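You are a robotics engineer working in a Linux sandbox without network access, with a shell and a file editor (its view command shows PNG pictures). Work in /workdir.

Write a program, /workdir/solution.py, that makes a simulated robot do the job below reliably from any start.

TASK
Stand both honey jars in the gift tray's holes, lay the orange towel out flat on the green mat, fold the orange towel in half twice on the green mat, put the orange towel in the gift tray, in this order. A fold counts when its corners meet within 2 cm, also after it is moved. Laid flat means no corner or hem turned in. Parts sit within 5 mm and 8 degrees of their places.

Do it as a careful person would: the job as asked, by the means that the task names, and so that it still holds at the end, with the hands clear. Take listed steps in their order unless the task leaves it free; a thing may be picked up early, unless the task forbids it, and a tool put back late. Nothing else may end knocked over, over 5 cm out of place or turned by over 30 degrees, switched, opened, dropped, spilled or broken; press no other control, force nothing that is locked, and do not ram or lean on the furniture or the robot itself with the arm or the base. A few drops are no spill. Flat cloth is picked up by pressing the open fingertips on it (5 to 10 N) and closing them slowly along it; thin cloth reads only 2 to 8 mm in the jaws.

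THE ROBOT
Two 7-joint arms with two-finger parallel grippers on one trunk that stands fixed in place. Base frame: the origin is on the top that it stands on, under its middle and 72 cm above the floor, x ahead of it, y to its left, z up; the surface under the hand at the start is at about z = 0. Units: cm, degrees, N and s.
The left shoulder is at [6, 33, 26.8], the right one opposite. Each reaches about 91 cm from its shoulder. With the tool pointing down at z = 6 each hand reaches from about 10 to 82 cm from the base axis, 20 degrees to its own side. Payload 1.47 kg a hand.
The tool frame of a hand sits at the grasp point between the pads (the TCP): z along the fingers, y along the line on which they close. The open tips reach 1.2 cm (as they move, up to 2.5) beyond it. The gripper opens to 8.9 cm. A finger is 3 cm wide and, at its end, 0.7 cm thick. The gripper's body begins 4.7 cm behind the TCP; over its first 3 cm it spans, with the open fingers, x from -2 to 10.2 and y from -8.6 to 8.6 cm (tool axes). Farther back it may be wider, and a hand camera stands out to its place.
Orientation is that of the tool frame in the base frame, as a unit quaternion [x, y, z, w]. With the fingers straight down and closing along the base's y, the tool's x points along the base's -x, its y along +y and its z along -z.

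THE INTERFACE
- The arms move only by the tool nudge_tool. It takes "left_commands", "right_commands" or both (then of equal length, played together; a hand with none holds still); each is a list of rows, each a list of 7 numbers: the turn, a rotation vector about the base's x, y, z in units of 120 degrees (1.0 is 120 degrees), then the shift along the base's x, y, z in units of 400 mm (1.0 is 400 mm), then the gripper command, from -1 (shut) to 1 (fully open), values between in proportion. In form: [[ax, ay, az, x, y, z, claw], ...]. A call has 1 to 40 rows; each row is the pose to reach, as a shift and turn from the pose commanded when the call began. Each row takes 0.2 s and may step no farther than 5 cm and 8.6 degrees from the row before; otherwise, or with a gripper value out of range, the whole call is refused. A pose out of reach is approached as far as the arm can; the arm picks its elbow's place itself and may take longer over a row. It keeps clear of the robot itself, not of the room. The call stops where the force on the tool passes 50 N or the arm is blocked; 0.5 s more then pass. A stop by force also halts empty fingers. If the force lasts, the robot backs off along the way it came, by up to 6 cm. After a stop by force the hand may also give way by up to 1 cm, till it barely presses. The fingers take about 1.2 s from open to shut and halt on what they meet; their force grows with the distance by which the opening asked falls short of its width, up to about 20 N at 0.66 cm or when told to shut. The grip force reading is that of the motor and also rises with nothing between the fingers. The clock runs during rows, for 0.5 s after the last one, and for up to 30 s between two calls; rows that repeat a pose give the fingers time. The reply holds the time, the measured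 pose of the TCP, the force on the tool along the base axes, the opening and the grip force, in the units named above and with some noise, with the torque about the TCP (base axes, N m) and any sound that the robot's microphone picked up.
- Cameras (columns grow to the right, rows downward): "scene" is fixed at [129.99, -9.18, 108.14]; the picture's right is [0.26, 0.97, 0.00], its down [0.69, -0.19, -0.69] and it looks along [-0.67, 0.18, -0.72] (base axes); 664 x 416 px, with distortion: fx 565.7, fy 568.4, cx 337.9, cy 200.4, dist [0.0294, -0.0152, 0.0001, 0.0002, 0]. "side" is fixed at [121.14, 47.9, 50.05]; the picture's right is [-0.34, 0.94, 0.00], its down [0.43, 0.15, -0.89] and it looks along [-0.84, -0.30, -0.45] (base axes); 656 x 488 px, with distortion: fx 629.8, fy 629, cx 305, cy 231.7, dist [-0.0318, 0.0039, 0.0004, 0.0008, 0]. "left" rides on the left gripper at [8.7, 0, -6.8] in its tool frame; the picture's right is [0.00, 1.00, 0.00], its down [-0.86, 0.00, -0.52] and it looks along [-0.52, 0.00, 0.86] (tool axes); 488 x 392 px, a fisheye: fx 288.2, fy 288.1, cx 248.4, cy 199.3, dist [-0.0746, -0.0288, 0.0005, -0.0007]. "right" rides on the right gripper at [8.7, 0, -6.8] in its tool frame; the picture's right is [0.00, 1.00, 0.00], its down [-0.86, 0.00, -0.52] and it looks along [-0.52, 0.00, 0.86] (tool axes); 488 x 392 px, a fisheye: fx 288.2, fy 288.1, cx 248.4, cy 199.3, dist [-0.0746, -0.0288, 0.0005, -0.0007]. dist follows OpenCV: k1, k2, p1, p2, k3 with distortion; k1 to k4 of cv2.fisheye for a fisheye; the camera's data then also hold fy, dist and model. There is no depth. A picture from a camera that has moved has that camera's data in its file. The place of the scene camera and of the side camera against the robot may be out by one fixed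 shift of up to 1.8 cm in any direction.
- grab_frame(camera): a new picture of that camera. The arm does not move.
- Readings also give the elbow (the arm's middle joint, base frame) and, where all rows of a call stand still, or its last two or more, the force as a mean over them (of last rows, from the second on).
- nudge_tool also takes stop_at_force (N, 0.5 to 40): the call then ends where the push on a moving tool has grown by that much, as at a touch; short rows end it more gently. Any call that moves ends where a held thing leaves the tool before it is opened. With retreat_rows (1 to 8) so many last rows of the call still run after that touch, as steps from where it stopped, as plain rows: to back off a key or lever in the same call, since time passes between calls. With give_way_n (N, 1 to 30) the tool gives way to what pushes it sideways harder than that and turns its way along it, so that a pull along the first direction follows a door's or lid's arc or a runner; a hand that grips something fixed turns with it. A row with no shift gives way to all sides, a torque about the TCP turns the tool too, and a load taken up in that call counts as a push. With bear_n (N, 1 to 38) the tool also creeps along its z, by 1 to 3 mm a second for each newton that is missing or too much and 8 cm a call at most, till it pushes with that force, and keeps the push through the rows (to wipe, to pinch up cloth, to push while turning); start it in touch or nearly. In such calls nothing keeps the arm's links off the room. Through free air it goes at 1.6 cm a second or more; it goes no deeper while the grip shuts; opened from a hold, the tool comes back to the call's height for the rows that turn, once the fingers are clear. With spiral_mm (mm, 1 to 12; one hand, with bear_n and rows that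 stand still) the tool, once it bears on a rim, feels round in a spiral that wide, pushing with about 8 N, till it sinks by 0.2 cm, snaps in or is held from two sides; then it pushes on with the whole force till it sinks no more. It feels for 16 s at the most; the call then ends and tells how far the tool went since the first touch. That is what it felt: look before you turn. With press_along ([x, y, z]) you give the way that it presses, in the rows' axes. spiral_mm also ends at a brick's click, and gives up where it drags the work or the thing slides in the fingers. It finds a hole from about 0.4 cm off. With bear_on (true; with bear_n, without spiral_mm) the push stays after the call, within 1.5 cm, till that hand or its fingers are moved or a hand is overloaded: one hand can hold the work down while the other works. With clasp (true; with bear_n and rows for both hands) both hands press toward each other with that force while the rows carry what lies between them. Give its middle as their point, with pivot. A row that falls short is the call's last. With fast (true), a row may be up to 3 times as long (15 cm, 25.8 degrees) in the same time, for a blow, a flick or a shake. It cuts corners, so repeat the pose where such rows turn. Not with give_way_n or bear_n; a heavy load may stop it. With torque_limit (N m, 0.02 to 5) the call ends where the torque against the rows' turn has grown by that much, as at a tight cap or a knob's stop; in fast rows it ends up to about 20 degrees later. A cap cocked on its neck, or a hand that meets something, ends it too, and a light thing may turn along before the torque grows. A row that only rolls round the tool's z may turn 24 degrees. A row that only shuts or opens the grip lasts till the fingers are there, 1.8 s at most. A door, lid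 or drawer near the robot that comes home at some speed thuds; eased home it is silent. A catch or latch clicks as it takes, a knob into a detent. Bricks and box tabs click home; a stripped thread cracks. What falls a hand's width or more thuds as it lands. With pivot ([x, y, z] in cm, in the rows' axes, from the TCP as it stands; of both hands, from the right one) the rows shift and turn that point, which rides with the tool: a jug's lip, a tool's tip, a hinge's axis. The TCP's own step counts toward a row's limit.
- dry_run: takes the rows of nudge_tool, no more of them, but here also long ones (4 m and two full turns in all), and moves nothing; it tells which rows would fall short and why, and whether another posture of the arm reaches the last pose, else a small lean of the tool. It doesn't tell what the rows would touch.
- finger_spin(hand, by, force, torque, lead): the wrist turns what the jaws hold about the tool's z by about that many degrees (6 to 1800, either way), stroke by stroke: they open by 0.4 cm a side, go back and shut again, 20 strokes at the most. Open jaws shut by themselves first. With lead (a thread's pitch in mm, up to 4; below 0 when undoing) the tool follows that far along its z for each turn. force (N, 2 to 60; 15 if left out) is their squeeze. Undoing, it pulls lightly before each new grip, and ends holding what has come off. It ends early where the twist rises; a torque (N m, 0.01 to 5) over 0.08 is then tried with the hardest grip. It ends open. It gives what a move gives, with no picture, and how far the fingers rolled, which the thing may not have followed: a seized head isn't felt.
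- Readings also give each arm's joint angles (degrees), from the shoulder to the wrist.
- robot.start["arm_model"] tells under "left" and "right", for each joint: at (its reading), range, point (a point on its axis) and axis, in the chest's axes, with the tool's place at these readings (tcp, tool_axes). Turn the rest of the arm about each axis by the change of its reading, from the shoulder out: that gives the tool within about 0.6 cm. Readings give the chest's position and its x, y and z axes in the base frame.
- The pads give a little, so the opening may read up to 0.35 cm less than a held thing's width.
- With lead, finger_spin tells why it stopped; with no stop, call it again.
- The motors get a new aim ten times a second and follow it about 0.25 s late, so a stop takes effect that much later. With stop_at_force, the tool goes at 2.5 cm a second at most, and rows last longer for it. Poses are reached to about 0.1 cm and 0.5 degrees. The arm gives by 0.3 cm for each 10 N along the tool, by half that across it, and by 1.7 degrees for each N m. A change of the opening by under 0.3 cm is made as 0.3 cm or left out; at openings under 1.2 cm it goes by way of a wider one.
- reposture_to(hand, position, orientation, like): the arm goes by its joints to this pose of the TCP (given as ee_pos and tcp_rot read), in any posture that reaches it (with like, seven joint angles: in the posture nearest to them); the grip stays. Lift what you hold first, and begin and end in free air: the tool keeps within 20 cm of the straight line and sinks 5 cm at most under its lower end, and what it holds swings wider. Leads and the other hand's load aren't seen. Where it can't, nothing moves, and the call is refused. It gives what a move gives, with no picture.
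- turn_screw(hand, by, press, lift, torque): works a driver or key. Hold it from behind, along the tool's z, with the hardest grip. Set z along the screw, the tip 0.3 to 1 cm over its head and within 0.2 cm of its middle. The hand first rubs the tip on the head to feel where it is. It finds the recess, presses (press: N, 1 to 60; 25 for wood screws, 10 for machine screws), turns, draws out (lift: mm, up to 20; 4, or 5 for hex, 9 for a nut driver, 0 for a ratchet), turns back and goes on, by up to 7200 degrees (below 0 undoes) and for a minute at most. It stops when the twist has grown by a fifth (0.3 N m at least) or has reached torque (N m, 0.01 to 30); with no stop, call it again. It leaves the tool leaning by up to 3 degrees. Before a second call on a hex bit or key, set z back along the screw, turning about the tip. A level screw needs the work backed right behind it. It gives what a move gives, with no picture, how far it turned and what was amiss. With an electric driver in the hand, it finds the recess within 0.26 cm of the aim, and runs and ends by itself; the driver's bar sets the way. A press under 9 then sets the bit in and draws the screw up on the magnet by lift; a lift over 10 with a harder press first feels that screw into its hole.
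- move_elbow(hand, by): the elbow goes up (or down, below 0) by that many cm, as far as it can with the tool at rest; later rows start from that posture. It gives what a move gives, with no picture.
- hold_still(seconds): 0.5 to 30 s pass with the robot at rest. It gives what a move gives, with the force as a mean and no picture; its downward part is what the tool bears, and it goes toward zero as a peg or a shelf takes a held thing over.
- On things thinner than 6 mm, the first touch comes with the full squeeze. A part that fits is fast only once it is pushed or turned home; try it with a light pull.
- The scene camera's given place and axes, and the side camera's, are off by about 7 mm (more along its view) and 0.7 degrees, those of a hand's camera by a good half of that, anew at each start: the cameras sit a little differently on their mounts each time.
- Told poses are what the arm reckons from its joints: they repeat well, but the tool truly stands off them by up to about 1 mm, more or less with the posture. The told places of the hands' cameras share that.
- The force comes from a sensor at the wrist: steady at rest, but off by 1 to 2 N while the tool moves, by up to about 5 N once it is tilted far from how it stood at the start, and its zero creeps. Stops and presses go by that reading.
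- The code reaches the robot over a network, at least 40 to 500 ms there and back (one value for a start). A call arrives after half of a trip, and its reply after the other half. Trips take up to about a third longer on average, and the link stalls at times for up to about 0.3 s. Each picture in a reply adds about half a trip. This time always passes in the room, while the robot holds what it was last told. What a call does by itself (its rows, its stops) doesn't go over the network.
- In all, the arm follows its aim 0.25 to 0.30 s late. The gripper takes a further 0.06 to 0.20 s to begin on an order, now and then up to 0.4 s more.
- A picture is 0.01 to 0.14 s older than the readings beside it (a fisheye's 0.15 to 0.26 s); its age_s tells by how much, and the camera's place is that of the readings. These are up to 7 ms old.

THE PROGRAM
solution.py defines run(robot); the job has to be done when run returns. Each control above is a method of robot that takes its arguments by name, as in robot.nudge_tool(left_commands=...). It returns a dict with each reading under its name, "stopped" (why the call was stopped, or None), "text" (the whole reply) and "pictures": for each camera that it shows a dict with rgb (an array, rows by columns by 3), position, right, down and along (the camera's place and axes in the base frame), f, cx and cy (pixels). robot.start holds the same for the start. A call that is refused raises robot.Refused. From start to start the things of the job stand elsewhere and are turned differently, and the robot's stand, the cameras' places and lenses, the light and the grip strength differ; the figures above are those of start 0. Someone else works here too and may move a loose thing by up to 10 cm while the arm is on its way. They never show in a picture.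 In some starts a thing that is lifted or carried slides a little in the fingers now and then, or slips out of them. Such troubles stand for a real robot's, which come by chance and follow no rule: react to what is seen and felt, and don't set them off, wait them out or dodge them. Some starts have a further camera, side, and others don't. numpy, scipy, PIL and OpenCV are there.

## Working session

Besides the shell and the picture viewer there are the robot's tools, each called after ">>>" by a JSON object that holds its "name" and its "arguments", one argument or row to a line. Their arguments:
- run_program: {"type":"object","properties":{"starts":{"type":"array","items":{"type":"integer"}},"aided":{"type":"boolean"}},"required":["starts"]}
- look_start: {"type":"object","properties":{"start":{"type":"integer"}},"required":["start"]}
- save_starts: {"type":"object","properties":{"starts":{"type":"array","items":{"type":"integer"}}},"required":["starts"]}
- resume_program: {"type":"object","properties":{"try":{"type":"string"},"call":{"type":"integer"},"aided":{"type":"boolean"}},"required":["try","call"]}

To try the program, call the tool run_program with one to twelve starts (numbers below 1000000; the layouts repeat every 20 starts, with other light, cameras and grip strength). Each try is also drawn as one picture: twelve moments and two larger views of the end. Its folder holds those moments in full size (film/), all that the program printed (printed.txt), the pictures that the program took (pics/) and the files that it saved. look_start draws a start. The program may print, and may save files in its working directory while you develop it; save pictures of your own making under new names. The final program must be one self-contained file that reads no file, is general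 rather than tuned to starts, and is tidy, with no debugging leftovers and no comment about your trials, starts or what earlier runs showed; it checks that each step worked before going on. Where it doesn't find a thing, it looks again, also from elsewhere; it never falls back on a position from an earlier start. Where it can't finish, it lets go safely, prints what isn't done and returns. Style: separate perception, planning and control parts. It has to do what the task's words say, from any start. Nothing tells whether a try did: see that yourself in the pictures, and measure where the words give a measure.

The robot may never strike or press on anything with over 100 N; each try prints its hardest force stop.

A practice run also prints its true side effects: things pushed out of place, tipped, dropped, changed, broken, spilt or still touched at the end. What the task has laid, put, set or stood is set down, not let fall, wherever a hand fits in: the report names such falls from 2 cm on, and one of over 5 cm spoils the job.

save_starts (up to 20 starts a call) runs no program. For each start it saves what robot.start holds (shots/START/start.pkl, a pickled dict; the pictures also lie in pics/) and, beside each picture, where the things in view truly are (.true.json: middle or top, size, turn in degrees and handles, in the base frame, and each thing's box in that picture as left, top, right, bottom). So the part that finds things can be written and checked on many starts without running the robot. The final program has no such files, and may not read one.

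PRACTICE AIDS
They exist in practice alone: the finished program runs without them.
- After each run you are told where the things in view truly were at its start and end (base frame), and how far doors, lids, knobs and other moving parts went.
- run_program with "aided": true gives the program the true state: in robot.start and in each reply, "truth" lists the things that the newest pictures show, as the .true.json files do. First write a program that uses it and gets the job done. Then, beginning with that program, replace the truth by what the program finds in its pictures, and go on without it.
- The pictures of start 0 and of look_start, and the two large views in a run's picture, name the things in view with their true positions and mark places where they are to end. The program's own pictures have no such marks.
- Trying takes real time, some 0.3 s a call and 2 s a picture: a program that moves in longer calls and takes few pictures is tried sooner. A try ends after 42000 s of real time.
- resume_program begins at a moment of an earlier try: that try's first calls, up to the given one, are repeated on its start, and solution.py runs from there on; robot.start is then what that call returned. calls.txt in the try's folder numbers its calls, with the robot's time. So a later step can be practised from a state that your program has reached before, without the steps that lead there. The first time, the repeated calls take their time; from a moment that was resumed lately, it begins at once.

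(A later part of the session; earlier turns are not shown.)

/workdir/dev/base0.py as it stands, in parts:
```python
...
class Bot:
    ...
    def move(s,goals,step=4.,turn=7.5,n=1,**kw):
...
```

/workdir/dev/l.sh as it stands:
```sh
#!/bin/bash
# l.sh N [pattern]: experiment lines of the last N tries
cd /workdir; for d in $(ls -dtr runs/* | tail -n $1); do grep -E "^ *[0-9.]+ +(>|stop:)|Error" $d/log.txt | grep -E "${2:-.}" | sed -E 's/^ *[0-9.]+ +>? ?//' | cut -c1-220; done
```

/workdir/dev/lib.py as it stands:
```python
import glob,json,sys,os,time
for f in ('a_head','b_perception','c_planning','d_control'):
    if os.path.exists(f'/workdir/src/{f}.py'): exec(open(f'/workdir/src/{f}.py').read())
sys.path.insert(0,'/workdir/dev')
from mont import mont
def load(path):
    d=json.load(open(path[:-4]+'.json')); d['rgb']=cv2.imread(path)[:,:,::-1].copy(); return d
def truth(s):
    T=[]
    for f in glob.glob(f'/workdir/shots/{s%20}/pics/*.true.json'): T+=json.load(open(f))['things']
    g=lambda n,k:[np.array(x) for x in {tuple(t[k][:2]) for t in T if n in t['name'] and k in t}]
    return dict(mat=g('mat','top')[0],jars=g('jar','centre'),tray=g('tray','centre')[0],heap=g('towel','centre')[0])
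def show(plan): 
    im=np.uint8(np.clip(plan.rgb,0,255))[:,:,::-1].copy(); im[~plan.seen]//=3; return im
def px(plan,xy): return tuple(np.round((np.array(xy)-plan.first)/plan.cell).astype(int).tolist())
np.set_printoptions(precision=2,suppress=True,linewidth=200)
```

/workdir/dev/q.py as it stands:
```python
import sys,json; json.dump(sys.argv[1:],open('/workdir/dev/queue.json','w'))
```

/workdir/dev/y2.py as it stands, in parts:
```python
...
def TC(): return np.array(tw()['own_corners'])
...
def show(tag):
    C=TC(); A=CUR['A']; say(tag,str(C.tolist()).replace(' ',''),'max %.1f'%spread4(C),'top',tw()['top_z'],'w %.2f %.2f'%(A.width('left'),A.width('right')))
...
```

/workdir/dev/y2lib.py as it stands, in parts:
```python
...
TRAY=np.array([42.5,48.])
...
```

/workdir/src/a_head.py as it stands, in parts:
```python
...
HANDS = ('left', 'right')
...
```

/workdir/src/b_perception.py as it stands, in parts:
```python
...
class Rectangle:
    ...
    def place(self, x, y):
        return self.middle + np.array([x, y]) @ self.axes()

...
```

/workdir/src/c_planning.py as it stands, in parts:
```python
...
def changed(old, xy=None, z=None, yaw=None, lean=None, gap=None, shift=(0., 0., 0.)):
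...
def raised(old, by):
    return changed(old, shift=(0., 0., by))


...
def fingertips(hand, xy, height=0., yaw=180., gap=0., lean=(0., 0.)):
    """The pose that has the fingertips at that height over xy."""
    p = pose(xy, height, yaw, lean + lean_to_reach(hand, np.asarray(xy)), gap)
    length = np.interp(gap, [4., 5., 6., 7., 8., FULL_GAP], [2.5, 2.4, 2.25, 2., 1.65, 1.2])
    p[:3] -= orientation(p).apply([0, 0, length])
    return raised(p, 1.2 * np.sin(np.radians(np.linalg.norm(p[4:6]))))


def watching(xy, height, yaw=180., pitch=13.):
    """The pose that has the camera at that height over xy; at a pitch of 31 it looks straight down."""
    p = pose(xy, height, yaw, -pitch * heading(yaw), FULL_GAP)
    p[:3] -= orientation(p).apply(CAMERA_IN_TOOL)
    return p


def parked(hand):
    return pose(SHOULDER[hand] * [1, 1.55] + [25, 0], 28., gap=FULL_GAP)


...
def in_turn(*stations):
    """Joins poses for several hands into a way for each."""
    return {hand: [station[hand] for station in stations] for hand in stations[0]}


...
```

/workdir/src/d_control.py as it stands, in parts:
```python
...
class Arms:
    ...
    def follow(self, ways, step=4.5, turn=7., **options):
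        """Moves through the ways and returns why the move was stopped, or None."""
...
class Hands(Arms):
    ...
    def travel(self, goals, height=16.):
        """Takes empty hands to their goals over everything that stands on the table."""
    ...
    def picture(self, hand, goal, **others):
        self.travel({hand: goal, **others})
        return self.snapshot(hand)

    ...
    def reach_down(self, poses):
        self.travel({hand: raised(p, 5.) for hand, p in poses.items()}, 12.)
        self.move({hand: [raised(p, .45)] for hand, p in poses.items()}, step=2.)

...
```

```bash
cd /workdir && cat src/e_job.py dev/trace.py
```

```text
# ------------------------------------------------------------------ the job

class Job:
    def __init__(self, robot):
        self.hands = Hands(robot)
        self.mounts = {hand: np.zeros(6) for hand in HANDS}
        self.mat = self.brink = self.tray = None

    # Looking

    def look(self, hand, goal, **others):
        return View(self.hands.picture(hand, goal, **others), self.mounts[hand])

    def search(self, what, lookouts, find):
        """Looks from one place after another till find makes the thing out."""
        for xy, height in lookouts:
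            hand = nearest_hand(np.array(xy))
            other = HANDS[hand == 'left']
            found = find(self.look(hand, watching(xy, height), **{other: parked(other)}))
            if found is not None:
                return found
        raise Setback(f'{what} is nowhere to be seen')

    def survey(self):
        """Finds the mat, and by its straight sides how the hand cameras truly sit."""
        self.hands.reposture('right', pose((35, -30), 30))
        self.hands.reposture('left', pose((38, 22), 32))
        mat = self.search('the mat', [((40, 12), 46), ((40, -20), 46), ((40, 40), 46)], rough_mat)
        over = np.array([max(mat.middle[0], 32.), mat.middle[1]])
        pictures = [('left', self.hands.picture('left', watching(over, height, yaw, 31.), right=parked('right')))
                    for height, yaw in ((44, 100), (46, 180), (38, 260))]
        mat = Rectangle.around(np.concatenate([mat_points(View(picture)) for _, picture in pictures]))
        pictures += [('right', self.hands.picture('right', watching(over - [0, 8], 42, yaw, 25.), left=parked('left')))
                     for yaw in (200, 265)]
        self.mat, self.mounts = fit_mat(pictures, mat)
        self.brink = find_brink(View(pictures[0][1], self.mounts['left']), self.mat)

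    def beside_mat(self, x, y):
        return np.array([max(self.mat.middle[0] + x, 30.), self.mat.middle[1] + y])

    def locate_tray(self):
        lookouts = [(self.beside_mat(x, y), 44) for x, y in ((4, 37), (12, 30), (-4, 42), (4, -37))]
        self.tray = self.search('the tray', lookouts, find_tray)

    def loose_jars(self):
        def find(view):
            holes = np.array([[*self.tray.place(*hole), z] for hole in HOLES for z in (HOLE_RIM, JAR_HEIGHT)])
            holes = view.on_level(view.pixels(holes), JAR_HEIGHT)
            return [lid for lid in find_lids(view, view.origin[:2], 32.)
                    if np.linalg.norm(holes - lid, axis=1).min() > 3. and clear_of_robot(lid) > 0] or None

        lookouts = [(self.beside_mat(x, y), 40) for x, y in ((2, 14), (12, 5), (-8, 5), (0, -15), (0, 40))]
        return self.search('a jar', lookouts, find)

    def silhouette(self, xy, height=46., hand='left', **others):
        return Silhouette(self.look(hand, watching(xy, height), **others), self.mat, self.brink)

    # The jars

    def stand_jars(self):
        self.locate_tray()
        hand = nearest_hand(self.tray.middle)
        holes = sorted(HOLES, key=lambda hole: np.linalg.norm(self.tray.place(*hole) - SHOULDER[hand]))
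        if np.linalg.norm(lean_to_reach(hand, self.tray.place(*holes[0]))) < 5:
            holes.reverse()
        for count, hole in enumerate(holes):
            self.fill_hole(hand, hole, holes[:count])

    def fill_hole(self, hand, hole, filled):
        for _ in range(6):
            place = self.tray.place(*hole)
            view = self.look(hand, fingertips(hand, place, 17., easy_yaw(hand, place), FULL_GAP))
            if any(np.linalg.norm(lid - place) < 1. for lid in find_lids(view, place, 5., JAR_HEIGHT + TRAY_FLOOR)):
                return
            try:
                place = find_hole(view, place)
                if place is None:
                    raise Setback('the hole is not where it was')
                self.move_jar(hand, place, [self.tray.place(*other) for other in filled])
            except Setback as setback:
                self.recover(setback)
                self.locate_tray()
        raise Setback('a jar does not stand in its hole')

    def move_jar(self, hand, hole, seated):
        jars = sorted(self.loose_jars(), key=lambda jar: np.linalg.norm(jar - hole))
        others = jars[1:] + seated
        for take, put in jar_grips(hand, jars[0], hole, others)[:12]:
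            if self.hands.can_follow({hand: way_round(hand, self.hands.aim[hand], take, 16.)
                                      + way_round(hand, take, put, 16.)}):
                break
        else:
            raise Setback('the jar is out of reach')
        view = self.look(hand, changed(take, z=19., gap=FULL_GAP))
        lids = [lid for lid in find_lids(view, jars[0], 6.) if np.linalg.norm(lid - jars[0]) < 2.]
        if not lids:
            raise Setback('the jar is not where it was')
        take = changed(take, xy=lids[0])
        self.hands.take_jar(hand, take)
        take, put = changed(take, gap=0.), changed(put, gap=0.)
        way = way_round(hand, take, raised(put, 5.), JAR_GRIP + TRAY_RIM + 3.4)
        if any(distance_to_way(way, other) < 8.2 for other in others):
            way = way_round(hand, take, raised(put, 5.), JAR_GRIP + JAR_HEIGHT + 3.)
        self.hands.carry({hand: way})
        try:
            self.hands.seat_jar(hand, put)
        except Setback:
            self.hands.carry({hand: way_round(hand, self.hands.aim[hand], raised(take, 3.), 18.)})
            raise
        self.hands.let_go([hand], JAR_GAP - .3)

    # Spreading the towel

    def insist(self, hands, pinch):
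        """Calls pinch, with the number of the try, till it doesn't fail."""
        for count in range(2):
            try:
                return pinch(count)
            except Setback:
                self.hands.put_back([hand for hand in hands if self.hands.at(hand)[2] < 8.] or hands)
        return pinch(2)

    def take_tip(self, hand, over, direction, **others):
        """Pinches the corner that sticks out farthest in that direction."""
        def pinch(count):
            tip = self.silhouette(over, 36., hand, **others).tip(direction)
            self.hands.pinch({hand: tip_grip(hand, *tip, 4.2 + count)})

        self.insist([hand], pinch)

    def trail(self, hand):
        """Trails the towel, held anywhere, over the mat; the left hand takes the corner that comes last."""
        x, y = np.clip(self.mat.middle[0], 33., 40.), self.mat.middle[1]
        side, first, clear = (1, y + 22., 42.) if hand == 'left' else (-1, y - 33., 24.)
        top = pose((x, first), 42.)
        self.hands.carry({hand: [changed(self.hands.aim[hand], z=clear), top, top, top, pose((x, first - 2 * side), 39.),
                                 pose((x, first - 42 * side), 21.), pose((x, first - 49 * side), 4.)]})
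        self.hands.let_go([hand], 6.)
        self.take_tip('left', (x, y + 5. * side - 5.), heading(90 * side), right=parked('right'))

    def take_corner(self, heap):
        """Gets a corner of the towel into the left hand."""
        if self.mat.outside(heap) < -6.:
            return self.take_tip('left', (max(heap[0], 34.), heap[1]), heading(-70 if heap[1] > self.mat.middle[1] - 8 else 70),
                                 right=parked('right'))
        hand, other = HANDS if heap[1] > self.mat.middle[1] else HANDS[::-1]
        grip = fingertips(hand, heap, .3, 180., 7.)
        self.hands.travel({other: parked(other), hand: raised(grip, 7.)})
        self.hands.lower(hand, grip, 4.)
        self.hands.gather([hand], 2., force=5.)
        self.trail(hand)

    def take_diagonal(self, middle):
        """From one corner in the left hand to opposite corners in both; returns their distance."""
        hands = self.hands
        top = fingertips('left', (35., -2.), 53., lean=25. * heading(-50))
        for _ in range(4):
            hands.carry({'left': [changed(hands.aim['left'], z=max(hands.aim['left'][2], 24.)), top, top, top,
                                  raised(top, -2.), pose((35, 32), 37.), pose((35, 37), 29.)]})
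            try:
                tail = self.silhouette((36., 8.), 36., 'right').tip(heading(-90))
            except Setback:
                tail = None
            if tail is None or tail[0][1] > 18.:
                hands.travel({'right': parked('right')})
                self.trail('left')
                continue
            self.take_tip('right', (36., 8.), heading(-90))
            hands.carry(in_turn(both_hands(middle, 30., 30.)))
            span = hands.stretch(middle, 30., 55.)
            if span > TOWEL_LENGTH + 1.5:
                return span
            hands.carry(in_turn(both_hands(np.array([35., middle[1]]), 30., 14.)))
            hands.let_go(['right'])
            hands.travel({'right': parked('right')})
        raise Setback('the hands do not get opposite corners')

    def take_long_hem(self, heap):
        """From any heap to both hands holding the ends of a long hem; returns their distance."""
        hands, y = self.hands, self.mat.middle[1] - 4.
        start, end = np.array([min(self.brink - 4., 53.), y]), np.array([25., y])
        self.take_corner(heap)
        span = self.take_diagonal(start)
        self.lay(start, end, span, 25., drag=3.)
        hands.carry(in_turn(both_hands(end, span - 3., 7.), both_hands(end, span - 3., 7.)))
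        view = View(hands.snapshot('right'), self.mounts['right'])
        hand, side = ('left', 1) if stripe_bearing(view, end + [3.5, 14. - span / 2]) > 0 else ('right', -1)
        hands.carry(in_turn(both_hands(end, span, .8)))
        hands.let_go([hand])
        self.take_tip(hand, (min(start[0] - 7., 44.), y + 8. * side), heading(25 * side))

        middle = np.array([30., y + 3.])
        hands.carry(in_turn(both_hands(middle, 26., 34.)))
        span = hands.stretch(middle, 34., 45.)
        if span < TOWEL_WIDTH - 2:
            raise Setback('the hands do not hold a long hem')
        return span

    def lay(self, start, end, span, hanging, yaw=180., roll=0., drag=0.):
        """Lays down what hangs from both hands."""
        stations = [both_hands(xy, span, height, -90., yaw, lean)
                    for xy, height, lean in laying_down(start, end, hanging, roll, drag)]
        self.hands.carry(in_turn(stations[0], stations[0]))
        self.hands.carry(in_turn(*stations[1:]), step=2.5)

    def take_far_side(self, sheet):
        """Pinches a ridge at both ends of the far hem and returns the hands' distance."""
        span, middle = sheet.size[1] - 3.4, sheet.place(sheet.size[0] / 2 - 3.2, 0.)
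        self.insist(HANDS, lambda count: self.hands.pinch(
            both_hands(middle, span - count, 0., sheet.turn - 90., sheet.turn + 90., gap=4.2 + count / 2)))
        self.hands.carry(in_turn(both_hands(middle - [12., 0.], self.hands.span(), 20., yaw=90.)))
        return self.hands.span()

    def spread(self, heap):
        """Lays the towel flat and returns its rectangle.

        The held hem is let go just beyond the table's edge, where its creases fall open, and then drawn back.
        """
        place, hands = spreading_place(self.mat), self.hands
        y = max(place.middle[1], self.mat.middle[1] - 2.)
        span, yaw, hanging, beyond = self.take_long_hem(heap), 180., TOWEL_WIDTH - 1., 5.
        for _ in range(3):
            end = np.array([self.brink + beyond, y])
            self.lay(np.array([max(end[0] - hanging - 9., 19.), y]), end, span, hanging, yaw, drag=3.)
            hands.let_go(HANDS)
            cloth = self.silhouette((self.brink - 16., y), 40., right=parked('right'))
            sheet = cloth.rectangle(place.size)
            if abs(sheet.size[1] - TOWEL_LENGTH) > 6. or cloth.outline[:, 0].min() > self.brink - 17.:
                self.draw_back(cloth)
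                break
            self.slide(Rectangle(sheet.place((TOWEL_WIDTH - sheet.size[0]) / 2, 0.), sheet.turn, place.size), place)
            cloth = self.silhouette(place.middle + [2, 0], right=parked('right'))
            sheet = cloth.rectangle(place.size)
            if cloth.flaw(sheet) < 1. and np.abs(sheet.size - place.size).max() < .9:
                return sheet
            if cloth.flaw(sheet) > 7.:
                break
            span, yaw, hanging, beyond = self.take_far_side(sheet), 90., TOWEL_WIDTH - 3., 3.
        raise Setback('the towel does not lie flat')

    def draw_back(self, cloth):
        """Draws a towel that lies askew over the table's edge back onto the mat."""
        tip, inward = cloth.tip(heading(180.))
        self.hands.pinch({'left': tip_grip('left', tip, inward, 5.)})
        self.hands.carry({'left': [fingertips('left', (22., self.mat.middle[1] - 4.), 10.)]})
        self.hands.put_back(['left'])

    def slide(self, sheet, place):
        spots = {'left': (3. - TOWEL_WIDTH / 2, 10.), 'right': (3. - TOWEL_WIDTH / 2, -16.)}
        self.hands.drag(*({hand: fingertips(hand, where.place(*spot)) for hand, spot in spots.items()}
                          for where in (sheet, place)))

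    # Folding and packing

    def fold(self, sheet, crease_x, gaps, inset, offset, gathered, rise, force, spare, roll, least):
        """Lifts the towel by the ends of its middle line, turns it a quarter and lays it down doubled."""
        hands, span, hanging = self.hands, sheet.size[0] - 2 * inset, sheet.size[1] / 2
        hands.pinch({hand: both_hands(sheet.place(0., offset), span, 0., sheet.turn, 180. + sheet.turn, gap=gap)[hand]
                     for hand, gap in zip(HANDS, gaps)}, gathered, rise, least, force)
        crease = np.array([crease_x, self.mat.middle[1] - 8.])
        start = np.array([max(crease_x - hanging - 1.2 - spare, 15.5), crease[1]])
        turning = np.linspace([*sheet.middle, sheet.turn], [*start, -90.], 7)
        hands.carry(in_turn(*[both_hands(np.array(xy), span, hanging + 2., line, line + 180.) for *xy, line in turning]))
        self.lay(start, crease, span, hanging, 90., roll)
        hands.let_go(HANDS, 3.)
        cloth = self.silhouette(crease - [hanging / 2 - 1., 0.], hanging + 14., right=parked('right'))
        return cloth.rectangle(np.array([hanging, sheet.size[0]]))

    def fold_twice(self, sheet):
        far = self.mat.middle[0] + self.mat.size[0] / 2
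        return self.fold(self.fold(sheet, min(far - 1.3, 50.), **FOLDS[0]), min(far - 3., 44.), **FOLDS[1])

    def pack(self, packet, gap, inset, gathered, rise, force, roll, start):
        """Takes the folded towel by the middle of its spine and lays it in the tray."""
        hands, hanging = self.hands, TOWEL_WIDTH / 2
        self.locate_tray()
        hands.pinch({'left': fingertips('left', packet.place(packet.size[0] / 2 - inset, 0.), 0., 90. + packet.turn, gap)},
                    gathered, rise, .3, force)
        yaw = nearest_turn(self.tray.turn, 180.)
        middle, along = self.tray.place(*COMPARTMENT), heading(yaw - 90.)
        way = [fingertips('left', xy, height + TRAY_FLOOR + .5, yaw, 0., lean) for xy, height, lean
               in laying_down(middle - along * start, middle + along * (hanging / 2 - 1.), hanging - 2., roll)]
        hands.carry({'left': way_round('left', hands.aim['left'], way[0], hanging + TRAY_RIM + 7.)}, step=2.5)
        hands.carry({'left': way}, step=2.)
        hands.let_go(['left'], 3.5)
        self.look('left', watching(middle, 30.))

    def locate_heap(self):
        lookouts = [(self.beside_mat(x, y), 44) for x, y in ((5, -22), (5, 5), (15, -35), (-5, -40))]
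        return self.search('the towel', lookouts, lambda view: find_heap(view, self.mat, self.tray))

    def recover(self, setback):
        """Sets down what the hands hold, the towel over the mat, and opens them."""
        hands = self.hands
        holding = [hand for hand in HANDS if hands.aim[hand][6] < 1. and hands.width(hand) > .05]
        if holding and max(hands.width(hand) for hand in holding) < 3.:
            shift = self.beside_mat(-3., -4.) - np.mean([hands.at(hand)[:2] for hand in holding], axis=0)
            above = {hand: changed(hands.aim[hand], z=max(hands.at(hand)[2], 14.)) for hand in holding}
            hands.follow({hand: [p, fingertips(hand, p[:2] + shift, p[2] - 2.5, p[3])] for hand, p in above.items()})
            hands.follow({hand: [changed(hands.aim[hand], z=8.)] for hand in holding}, step=3.)
        if holding:
            hands.follow({hand: [changed(hands.aim[hand], z=3.2)] for hand in holding}, step=1., stop_at_force=4.)
        for hand in HANDS:
            hands.let_go([hand], max(hands.width(hand) + 1.5, 4.) if hands.width(hand) < 7 else FULL_GAP)


def run(robot):
    job = Job(robot)
    job.survey()
    job.stand_jars()
    for _ in range(2):
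        try:
            job.pack(job.fold_twice(job.spread(job.locate_heap())), **PACK)
            break
        except Setback as setback:
            job.recover(setback)
    job.hands.travel({hand: parked(hand) for hand in HANDS})


# ---- development tracing
import functools, os, time, traceback
LOG=open('log.txt','w'); DEPTH=[0]; CUR={}
np.set_printoptions(precision=1,suppress=True,linewidth=250)
def log(*a): print('%6.1f'%CUR['A'].readings['time'],' '*DEPTH[0],*a,file=LOG,flush=True)
def things():
    T=CUR['A'].readings.get('truth') or []
    return T['things'] if isinstance(T,dict) else T
def tw():
    t=[t for t in things() if 'towel' in t['name']]
    return t[0] if t else None
def tws():
    t=tw()
    if not t: return ''
    c=np.array(t['own_corners']); d=lambda i,j:round(float(np.linalg.norm(c[i]-c[j])),1)
    return 'C%s o%.2f top%.1f d%s'%(str(c.tolist()).replace(' ',''),t['lies_open'],t['top_z'],str([d(0,1),d(1,2),d(2,3),d(3,0),d(0,2),d(1,3)]).replace(' ',''))
def hs():
    L=CUR['A'].readings
    return ' '.join('%s%s w%.2f'%(h[0],str(np.round(L[h+'_ee_pos'],1).tolist()).replace(' ',''),L[h+'_grip_width']) for h in HANDS)
def fmt(r):
    if isinstance(r,Rectangle): return 'R(%s %.1f %s)'%(r.middle,r.turn,r.size)
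    if isinstance(r,(float,np.floating)): return '%.2f'%r
    if isinstance(r,(tuple,list)): return ' '.join(fmt(x) for x in r)
    if isinstance(r,np.ndarray): return str(r)
    return '' if r is None or not isinstance(r,(str,int,bool)) else str(r)
def trace(cls,name,state=True):
    f=getattr(cls,name)
    @functools.wraps(f)
    def g(*a,**k):
        DEPTH[0]+=1
        try: r=f(*a,**k)
        except Setback as e:
            DEPTH[0]-=1
            if not getattr(e,'told',0): log('!!',name,str(e)[:200],hs(),tws()); e.told=1
            raise
        DEPTH[0]-=1
        log(name,fmt(r),*((hs(),tws()) if state else ()))
        return r
    setattr(cls,name,g)
_init=Arms.__init__
def init(s,robot): CUR['A']=s; CUR['n']=0; _init(s,robot)
Arms.__init__=init
_follow=Arms.follow
def follow(s,ways,*a,**k):
    r=_follow(s,ways,*a,**k)
    if r and 'stop_at_force' not in k: log('   stop:',r[:110],hs(),'goal',*[w[-1] for w in ways.values()],*[np.round(s.readings[h+'_joint angles']).astype(int) for h in ways])
    return r
Arms.follow=follow
for n in ('gather','stretch','let_go','drag','take_jar','seat_jar'): trace(Hands,n)
for n in ('rectangle','flaw'): trace(Silhouette,n,False)
trace(Silhouette,'tip')
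for n in ('survey','locate_tray','loose_jars','fill_hole','move_jar','take_long_hem','trail','take_far_side','draw_back'): trace(Job,n,False)
for n in ('spread','slide','fold','pack','recover'): trace(Job,n)
import json
DATA=open('data.jsonl','w')
def rec(tag,**k):
    t=tw(); A=CUR['A']
    d=dict(tag=tag,t=A.readings['time'],cycle=CUR.get('cycle'),C=t and t['own_corners'],open=t and t['lies_open'],top=t and t['top_z'],
           tips={h:np.round(A.tips(h),2).tolist() for h in HANDS},w={h:A.width(h) for h in HANDS},**k)
    print(json.dumps(d,default=lambda o:[*np.round(o.middle,2),round(o.turn,2),*np.round(o.size,2)] if isinstance(o,Rectangle) else np.round(o,3).tolist()),file=DATA,flush=True)
def after(cls,name,fn):
    f=getattr(cls,name)
    def g(*a,**k):
        r=f(*a,**k); fn(r,*a,**k); return r
    setattr(cls,name,g)
after(Hands,'gather',lambda r,*a,**k: rec('gather'))
after(Hands,'carry',lambda r,*a,**k: rec('carry'))
after(Silhouette,'rectangle',lambda r,s,size: rec('rect',R=r,flaw=Silhouette.flaw.__wrapped__(s,r)))
for n in ('spread','fold','pack'): after(Job,n,lambda r,*a,n=n,**k: rec(n,R=r))
_sb=stripe_bearing
def stripe_bearing(*a): r=_sb(*a); log('stripes','%.0f'%r); return r
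after(Job,'survey',lambda r,J: log('brink',J.brink-J.mat.middle[0]))
def jars(): return [t for t in things() if 'jar' in t['name']]
S=int(os.getcwd().split('start')[-1]) if 'start' in os.getcwd() else 0
_run=run
def run(robot):
    try: _run(robot)
    except Exception: traceback.print_exc(file=LOG); LOG.flush(); raise
    log('END',hs(),tws(),'cpu',round(time.process_time()))
```

```bash
cd /workdir && cat >> dev/y2lib.py <<'EOF'
def turnflat(pic=False):
    C=TC()[:,:2].mean(0); a=np.array([*(C-[7.8,10.9]),180.]); b=np.array([TRAY[0],TRAY[1]-29.,90.])
    st=lambda k,z:{h:fingertips(h,Rectangle((a+k*(b-a))[:2],(a+k*(b-a))[2],0).place(1.,s),z,y0+(y1-y0)*k) for h,s,y0,y1 in (('left',-8.,180.,130.),('right',8.,180.,180.))}
    H.reach_down(st(0,0.))
    H.follow(in_turn(dict(H.aim),*[st(k,.3) for k in np.linspace(0,1,10)[1:]]),step=1.5,bear_n=3.)
    H.move({h:[raised(H.aim[h],6.)] for h in HANDS}); show('flat')
    H.move({'right':[changed(H.aim['right'],shift=(0,-15,5))]})
EOF
python3 dev/q.py "turnflat();scoop([(2.4,-6,3.6),(2.4,-8,2.2),(2.4,15,1.7),(2.4,25,1.)])"; python3 - <<'EOF'
import json,glob
f=glob.glob('/workdir/shots/1/pics/*scene*.true.json')+glob.glob('/workdir/shots/1/*scene*.true.json')
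print(open(f[0]).read()[:3500].replace(' ','').replace('\n',''))
EOF
```

```text
{"time_s":0.0,"things":[{"name":"littlehoneyjar","centre":[32.7,19.0,3.8],"size":[5.2,5.2,7.6],"yaw":65.0,"tilt":0,"foot_top_z":[0.0,7.6],"box":[361,189,387,231]},{"name":"littlehoneyjar","centre":[39.1,28.3,3.8],"size":[5.2,5.2,7.6],"yaw":114.0,"tilt":0,"foot_top_z":[0.0,7.6],"box":[412,182,439,224]},{"name":"orangetowel","centre":[44.5,-22.0,2.1],"corners":[[37.9,-31.1,3.9],[56.4,-16.7,0.7],[48.9,-10.2,2.0],[33.7,-31.2,0.6]],"top_z":5.6,"own_corners":[[33.7,-31.2,0.6],[35.2,-22.8,0.1],[56.4,-16.7,0.7],[40.2,-26.2,5.6]],"lies_open":0.2,"box":[161,330,340,417]},{"name":"greenmat","top":[35.0,10.5,0.0],"size":[51.0,46.0],"yaw":90.0},{"name":"gifttray","top":[42.5,48.0,0.5],"size":[20.4,27.5],"yaw":90.0},{"name":"gifttray","centre":[39.0,48.0,1.8],"size":[22.0,36.0,3.6],"yaw":90.0,"tilt":0,"foot_top_z":[0.0,3.6],"box":[385,128,572,235]}]}
```

>>> {"name": "resume_program", "arguments": {
  "try": "042_start1",
  "call": 130,
  "aided": true
}}

```text
start 1: the program ran to its end; ended at 341 s after 19 calls; force stops 0; side effects: none; picture: runs/065_start1/film.png
truly, at the start (base frame, cm): little honey jar middle [32.7, 19.0, 3.8], turned 65.0 degrees; little honey jar middle [39.1, 28.3, 3.8], turned 114.0 degrees; orange towel middle [44.5, -22.0, 2.1], its own corners [[33.7, -31.2, 0.6], [35.2, -22.8, 0.1], [56.4, -16.7, 0.7], [40.2, -26.2, 5.6]], 20% lying open; green mat top [35.0, 10.5, 0.0], turned 90.0 degrees; gift tray top [42.5, 48.0, 0.5], turned 90.0 degrees; gift tray middle [39.0, 48.0, 1.8], turned 90.0 degrees
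truly, at the end (base frame, cm): little honey jar middle [24.8, 40.8, 4.3], turned 114.0 degrees; little honey jar middle [24.9, 54.8, 4.3], turned 157.0 degrees; orange towel middle [43.8, 14.5, 0.4], its own corners [[56.4, 12.4, 0.6], [56.4, 12.9, 0.7], [56.3, 13.1, 0.1], [56.2, 13.1, 1.1]], 26% lying open; green mat top [35.0, 10.5, 0.0], turned 90.0 degrees; gift tray top [42.5, 48.0, 0.5], turned 90.0 degrees; gift tray middle [39.0, 48.0, 1.8], turned 90.0 degrees; entrance slide middle [37.2, 34.5, -29.1], turned 90.0 degrees; hive feeder middle [32.0, 23.2, -26.3], turned 90.0 degrees; vent slide middle [29.2, 34.5, -28.6], turned 90.0 degrees; feed hole cork middle [31.5, -6.0, -30.0], turned 90.0 degrees
```

```bash
cd /workdir && dev/l.sh 1; cat dev/mq.py
```

```text
turnflat();scoop([(2.4,-6,3.6),(2.4,-8,2.2),(2.4,15,1.7),(2.4,25,1.)])
flat [[56.4,12.4,0.6],[56.4,12.9,0.7],[56.3,13.1,0.1],[56.2,13.1,1.1]] max 1.0 top 2.2 w 0.00 0.00
shut x [0.1 0.2 0.2] y [ 0.  -0.2 -0.7] z [-1.  -0.4 -0.5] max 1.0 at [56.2 13.1  1.1] top 2.2 w 0.00
!! the towel is not in the fingers
"""mq.py N cam cols w x0 y0 x1 y1 last : the last pictures of a camera in each of the last N tries"""
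exec(open('/workdir/dev/lib.py').read())
import os
x0,y0,x1,y1,last=map(int,sys.argv[5:10]); ims=[]
for d in sorted(glob.glob('/workdir/runs/*'),key=os.path.getmtime)[-int(sys.argv[1]):]:
    ims+=[cv2.imread(f)[y0:y1,x0:x1].copy() for f in sorted(glob.glob(d+f'/pics/*{sys.argv[2]}.png'))[-last:]]
mont(ims,'/workdir/dev/m.png',int(sys.argv[3]),int(sys.argv[4]))
```

```bash
cd /workdir && tail -n 22 runs/065_start1/calls.txt | cut -c1-260; ls runs/065_start1/film; python3 dev/mq.py 1 left 3 400 0 0 488 392 6
```

```text
128 308.6 s nudge_tool
129 309.6 s nudge_tool
130 310.6 s nudge_tool
131 311.7 s hold_still
132 317.3 s nudge_tool
133 318.5 s nudge_tool
134 322.7 s nudge_tool
135 323.7 s nudge_tool
136 325.1 s nudge_tool
137 328.3 s nudge_tool
138 329.5 s nudge_tool
139 330.7 s nudge_tool
140 330.7 s grab_frame
141 332.0 s nudge_tool
142 332.1 s grab_frame
143 334.6 s nudge_tool
144 334.7 s grab_frame
145 337.2 s nudge_tool
146 337.3 s grab_frame
147 338.3 s nudge_tool
148 338.4 s grab_frame
149 340.6 s nudge_tool
00_310s.png
01_310s.png
02_310s.png
03_328s.png
04_328s.png
05_328s.png
06_328s.png
07_328s.png
08_328s.png
09_341s.png
10_341s.png
11_341s.png
```

View /workdir/runs/065_start1/film.png

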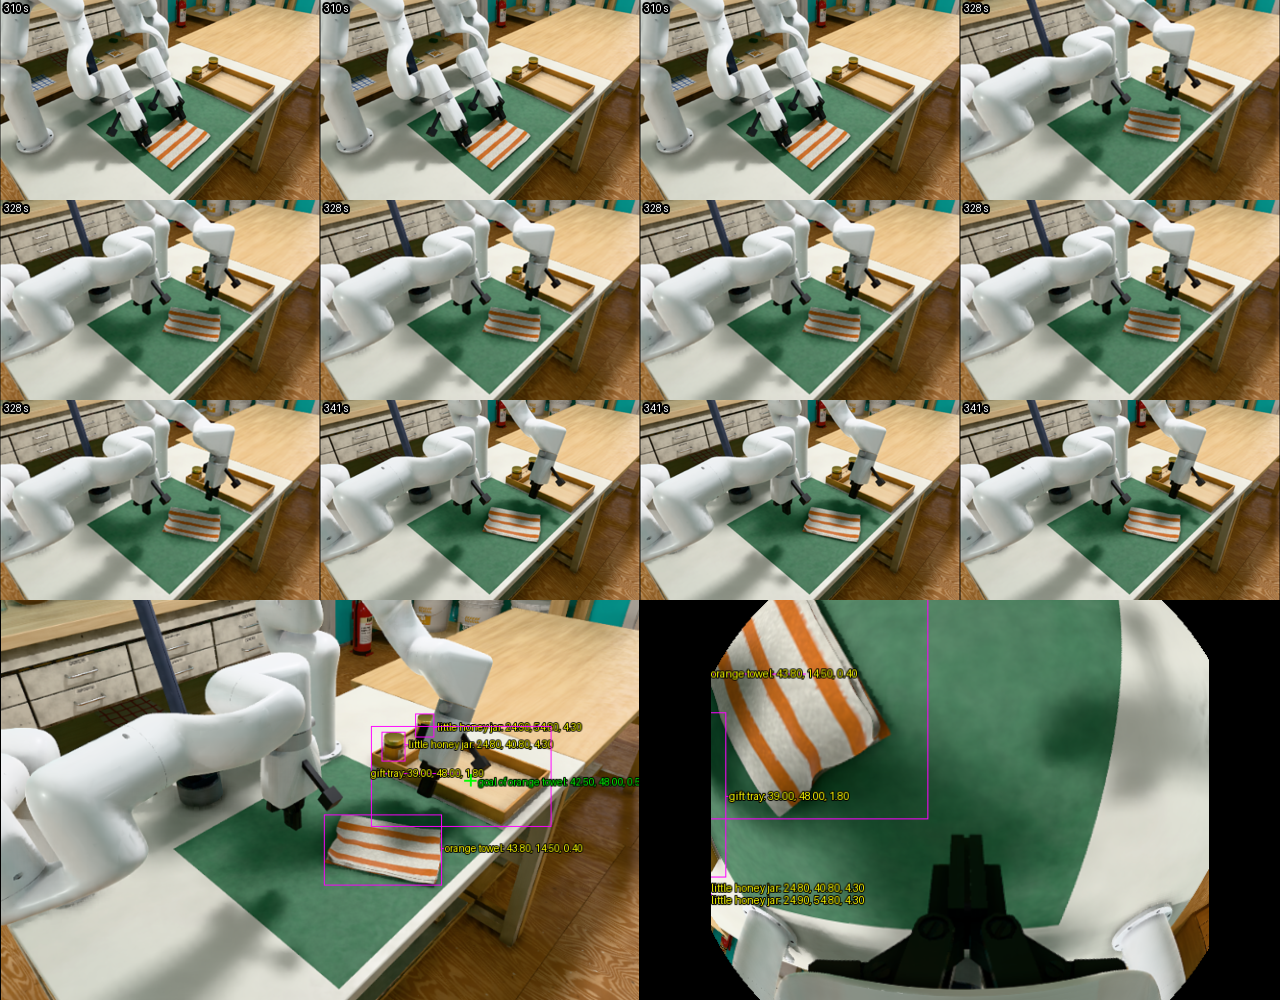

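```bash
cd /workdir && sed -i "s/(('left',-8.,180.,130.),('right',8.,180.,180.))/(('left',-7.5,225.,135.),('right',7.5,225.,135.))/" dev/y2lib.py && python3 dev/q.py "turnflat();scoop([(2.4,-6,3.6),(2.4,-8,2.2),(2.4,15,1.7),(2.4,25,1.)])"
```

```text
(no output)
```

>>> {"name": "resume_program", "arguments": {
  "try": "042_start1",
  "call": 130,
  "aided": true
}}

```text
start 1: the program ran to its end; ended at 339 s after 19 calls; force stops 0; side effects: none; picture: runs/066_start1/film.png
truly, at the start (base frame, cm): little honey jar middle [32.7, 19.0, 3.8], turned 65.0 degrees; little honey jar middle [39.1, 28.3, 3.8], turned 114.0 degrees; orange towel middle [44.5, -22.0, 2.1], its own corners [[33.7, -31.2, 0.6], [35.2, -22.8, 0.1], [56.4, -16.7, 0.7], [40.2, -26.2, 5.6]], 20% lying open; green mat top [35.0, 10.5, 0.0], turned 90.0 degrees; gift tray top [42.5, 48.0, 0.5], turned 90.0 degrees; gift tray middle [39.0, 48.0, 1.8], turned 90.0 degrees
truly, at the end (base frame, cm): little honey jar middle [24.8, 40.8, 4.3], turned 114.0 degrees; little honey jar middle [24.9, 54.8, 4.3], turned 157.0 degrees; orange towel middle [45.3, 10.8, 0.3], its own corners [[57.3, 14.8, 0.6], [57.1, 15.2, 0.6], [56.9, 15.2, 0.1], [56.8, 15.1, 1.1]], 26% lying open; green mat top [35.0, 10.5, 0.0], turned 90.0 degrees; gift tray top [42.5, 48.0, 0.5], turned 90.0 degrees; gift tray middle [39.0, 48.0, 1.8], turned 90.0 degrees; entrance slide middle [37.2, 34.5, -29.1], turned 90.0 degrees; hive feeder middle [32.0, 23.2, -26.3], turned 90.0 degrees; vent slide middle [29.2, 34.5, -28.6], turned 90.0 degrees; feed hole cork middle [31.5, -6.0, -30.0], turned 90.0 degrees
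```

```bash
cd /workdir && dev/l.sh 1; tail -n 32 runs/066_start1/calls.txt | head -12 | tr '\n' ' '; python3 dev/mq.py 1 left 4 330 84 60 414 392 7
```

```text
turnflat();scoop([(2.4,-6,3.6),(2.4,-8,2.2),(2.4,15,1.7),(2.4,25,1.)])
stop: stopped in row 13 (right hand): the arm was blocked (hand on the other arm); the commanded pose is now the mea l[48.2,17.8,2.9] w0.00 r[39.5,4.9,2.8] w0.00 goal [ 50.   20.    2.8 135.    0.    0.    0. ] [ 35.   2
flat [[57.3,14.8,0.6],[57.1,15.2,0.6],[56.9,15.2,0.1],[56.8,15.1,1.1]] max 1.0 top 1.3 w 0.00 0.00
shut x [0.1 0.3 0.5] y [ 0.1  0.1 -0.3] z [-1.  -0.5 -0.5] max 1.0 at [56.8 15.1  1.1] top 1.3 w 0.00
!! the towel is not in the fingers
118 280.1 s grab_frame 119 281.2 s hold_still 120 286.1 s nudge_tool 121 287.2 s nudge_tool 122 289.1 s nudge_tool 123 292.3 s nudge_tool 124 294.5 s nudge_tool 125 295.3 s nudge_tool 126 297.9 s nudge_tool 127 301.5 s nudge_tool 128 308.6 s nudge_tool 129 309.6 s nudge_tool 
```

View /workdir/dev/m.png

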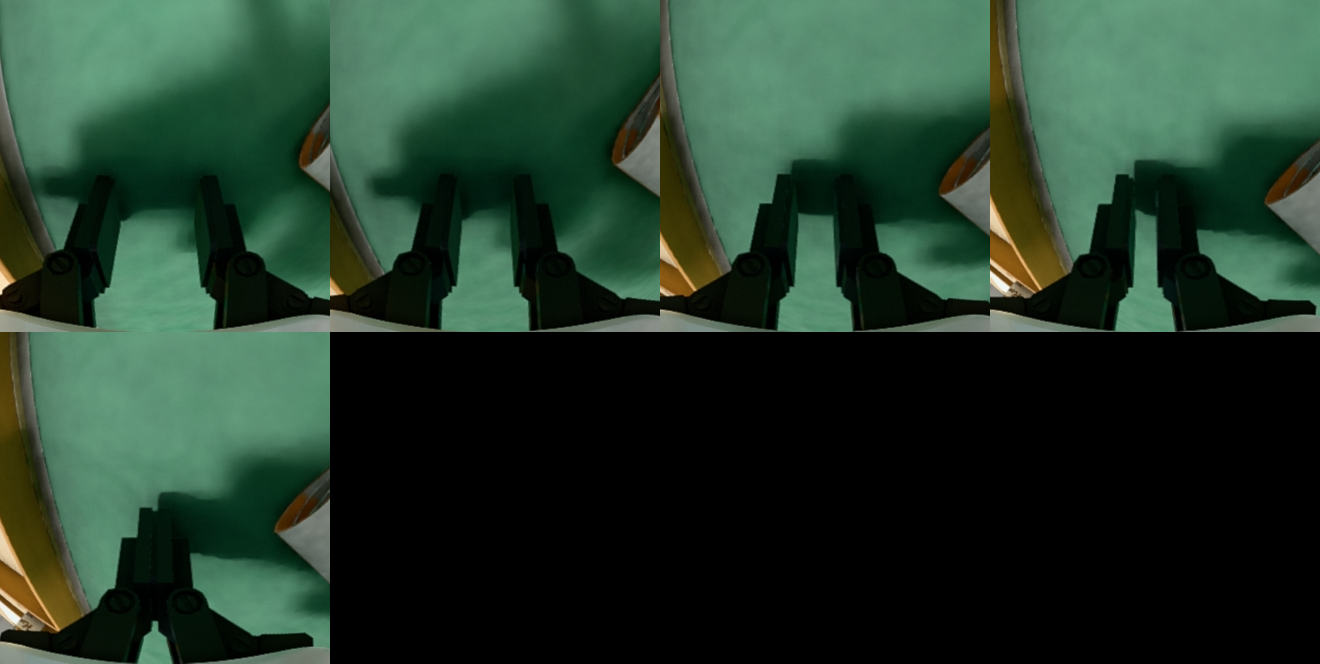

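```bash
cd /workdir && cat >> dev/y2lib.py <<'EOF'
def turn1(gap=7.8,force=4.):
    C=TC()[:,:2].mean(0); a=np.array([*(C-[7.6,10.9]),180.]); b=np.array([TRAY[0],TRAY[1]-33.,90.])
    st=lambda k,z:{'left':fingertips('left',(a+k*(b-a))[:2],z,180.-90*k,gap)}
    H.travel({'right':parked('right')})
    H.reach_down(st(0,0.))
    H.follow(in_turn({'left':H.aim['left']},*[st(k,.3) for k in np.linspace(0,1,10)]),step=1.5,turn=5.,bear_n=force)
    H.move({'left':[raised(H.aim['left'],6.)]}); show('flat')
    H.picture('left',watching(b[:2]+[4,0],24.,180.,20.))
EOF
python3 dev/q.py "turn1();scoop([(2.4,-6,3.6),(2.4,-8,2.2),(2.4,15,1.7),(2.4,25,1.)])"
```

```text
(no output)
```

>>> {"name": "resume_program", "arguments": {
  "try": "042_start1",
  "call": 130,
  "aided": true
}}

```text
start 1: the program ran to its end; ended at 361 s after 31 calls; force stops 0; side effects: none; picture: runs/067_start1/film.png
truly, at the start (base frame, cm): little honey jar middle [32.7, 19.0, 3.8], turned 65.0 degrees; little honey jar middle [39.1, 28.3, 3.8], turned 114.0 degrees; orange towel middle [44.5, -22.0, 2.1], its own corners [[33.7, -31.2, 0.6], [35.2, -22.8, 0.1], [56.4, -16.7, 0.7], [40.2, -26.2, 5.6]], 20% lying open; green mat top [35.0, 10.5, 0.0], turned 90.0 degrees; gift tray top [42.5, 48.0, 0.5], turned 90.0 degrees; gift tray middle [39.0, 48.0, 1.8], turned 90.0 degrees
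truly, at the end (base frame, cm): little honey jar middle [24.8, 40.8, 4.3], turned 114.0 degrees; little honey jar middle [24.9, 54.8, 4.3], turned 157.0 degrees; orange towel middle [42.7, 46.4, 0.9], its own corners [[52.5, 38.3, 1.2], [52.6, 38.6, 1.1], [52.6, 38.7, 0.6], [52.5, 39.0, 1.6]], 26% lying open; green mat top [35.0, 10.5, 0.0], turned 90.0 degrees; gift tray top [42.5, 48.0, 0.5], turned 90.0 degrees; gift tray middle [39.0, 48.0, 1.8], turned 90.0 degrees
```

```bash
cd /workdir && dev/l.sh 1; grep -m3 -A0 grab <(tail -n +131 runs/067_start1/calls.txt); python3 dev/mq.py 1 left 4 330 84 30 414 330 8
```

```text
turn1();scoop([(2.4,-6,3.6),(2.4,-8,2.2),(2.4,15,1.7),(2.4,25,1.)])
flat [[53.4,7.1,0.6],[53.7,7.6,0.7],[53.7,7.7,0.1],[53.4,7.7,1.1]] max 1.0 top 1.2 w 7.75 8.88
shut x [0.2 0.3 0. ] y [ 0.  -0.1 -0.6] z [-1.  -0.4 -0.5] max 1.0 at [53.3  8.   1.1] top 3.1 w 0.41
way x [0.2 0.3 0.1] y [ 0.2  0.  -0.5] z [-0.9 -0.4 -0.5] max 0.9 at [53.  25.5  1. ] top 10.1 w 0.31
way x [0.1 0.1 0. ] y [-0.3 -0.4 -0.7] z [-1.  -0.5 -0.4] max 1.0 at [52.5 39.   1.6] top 2.9 w 0.31
PACK x [0.1 0.1 0. ] y [-0.3 -0.4 -0.7] z [-1.  -0.5 -0.4] max 1.0 at [52.5 39.   1.6] top 2.0 w 3.05
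138 335.7 s grab_frame
--
142 340.4 s grab_frame
--
144 342.3 s grab_frame
```

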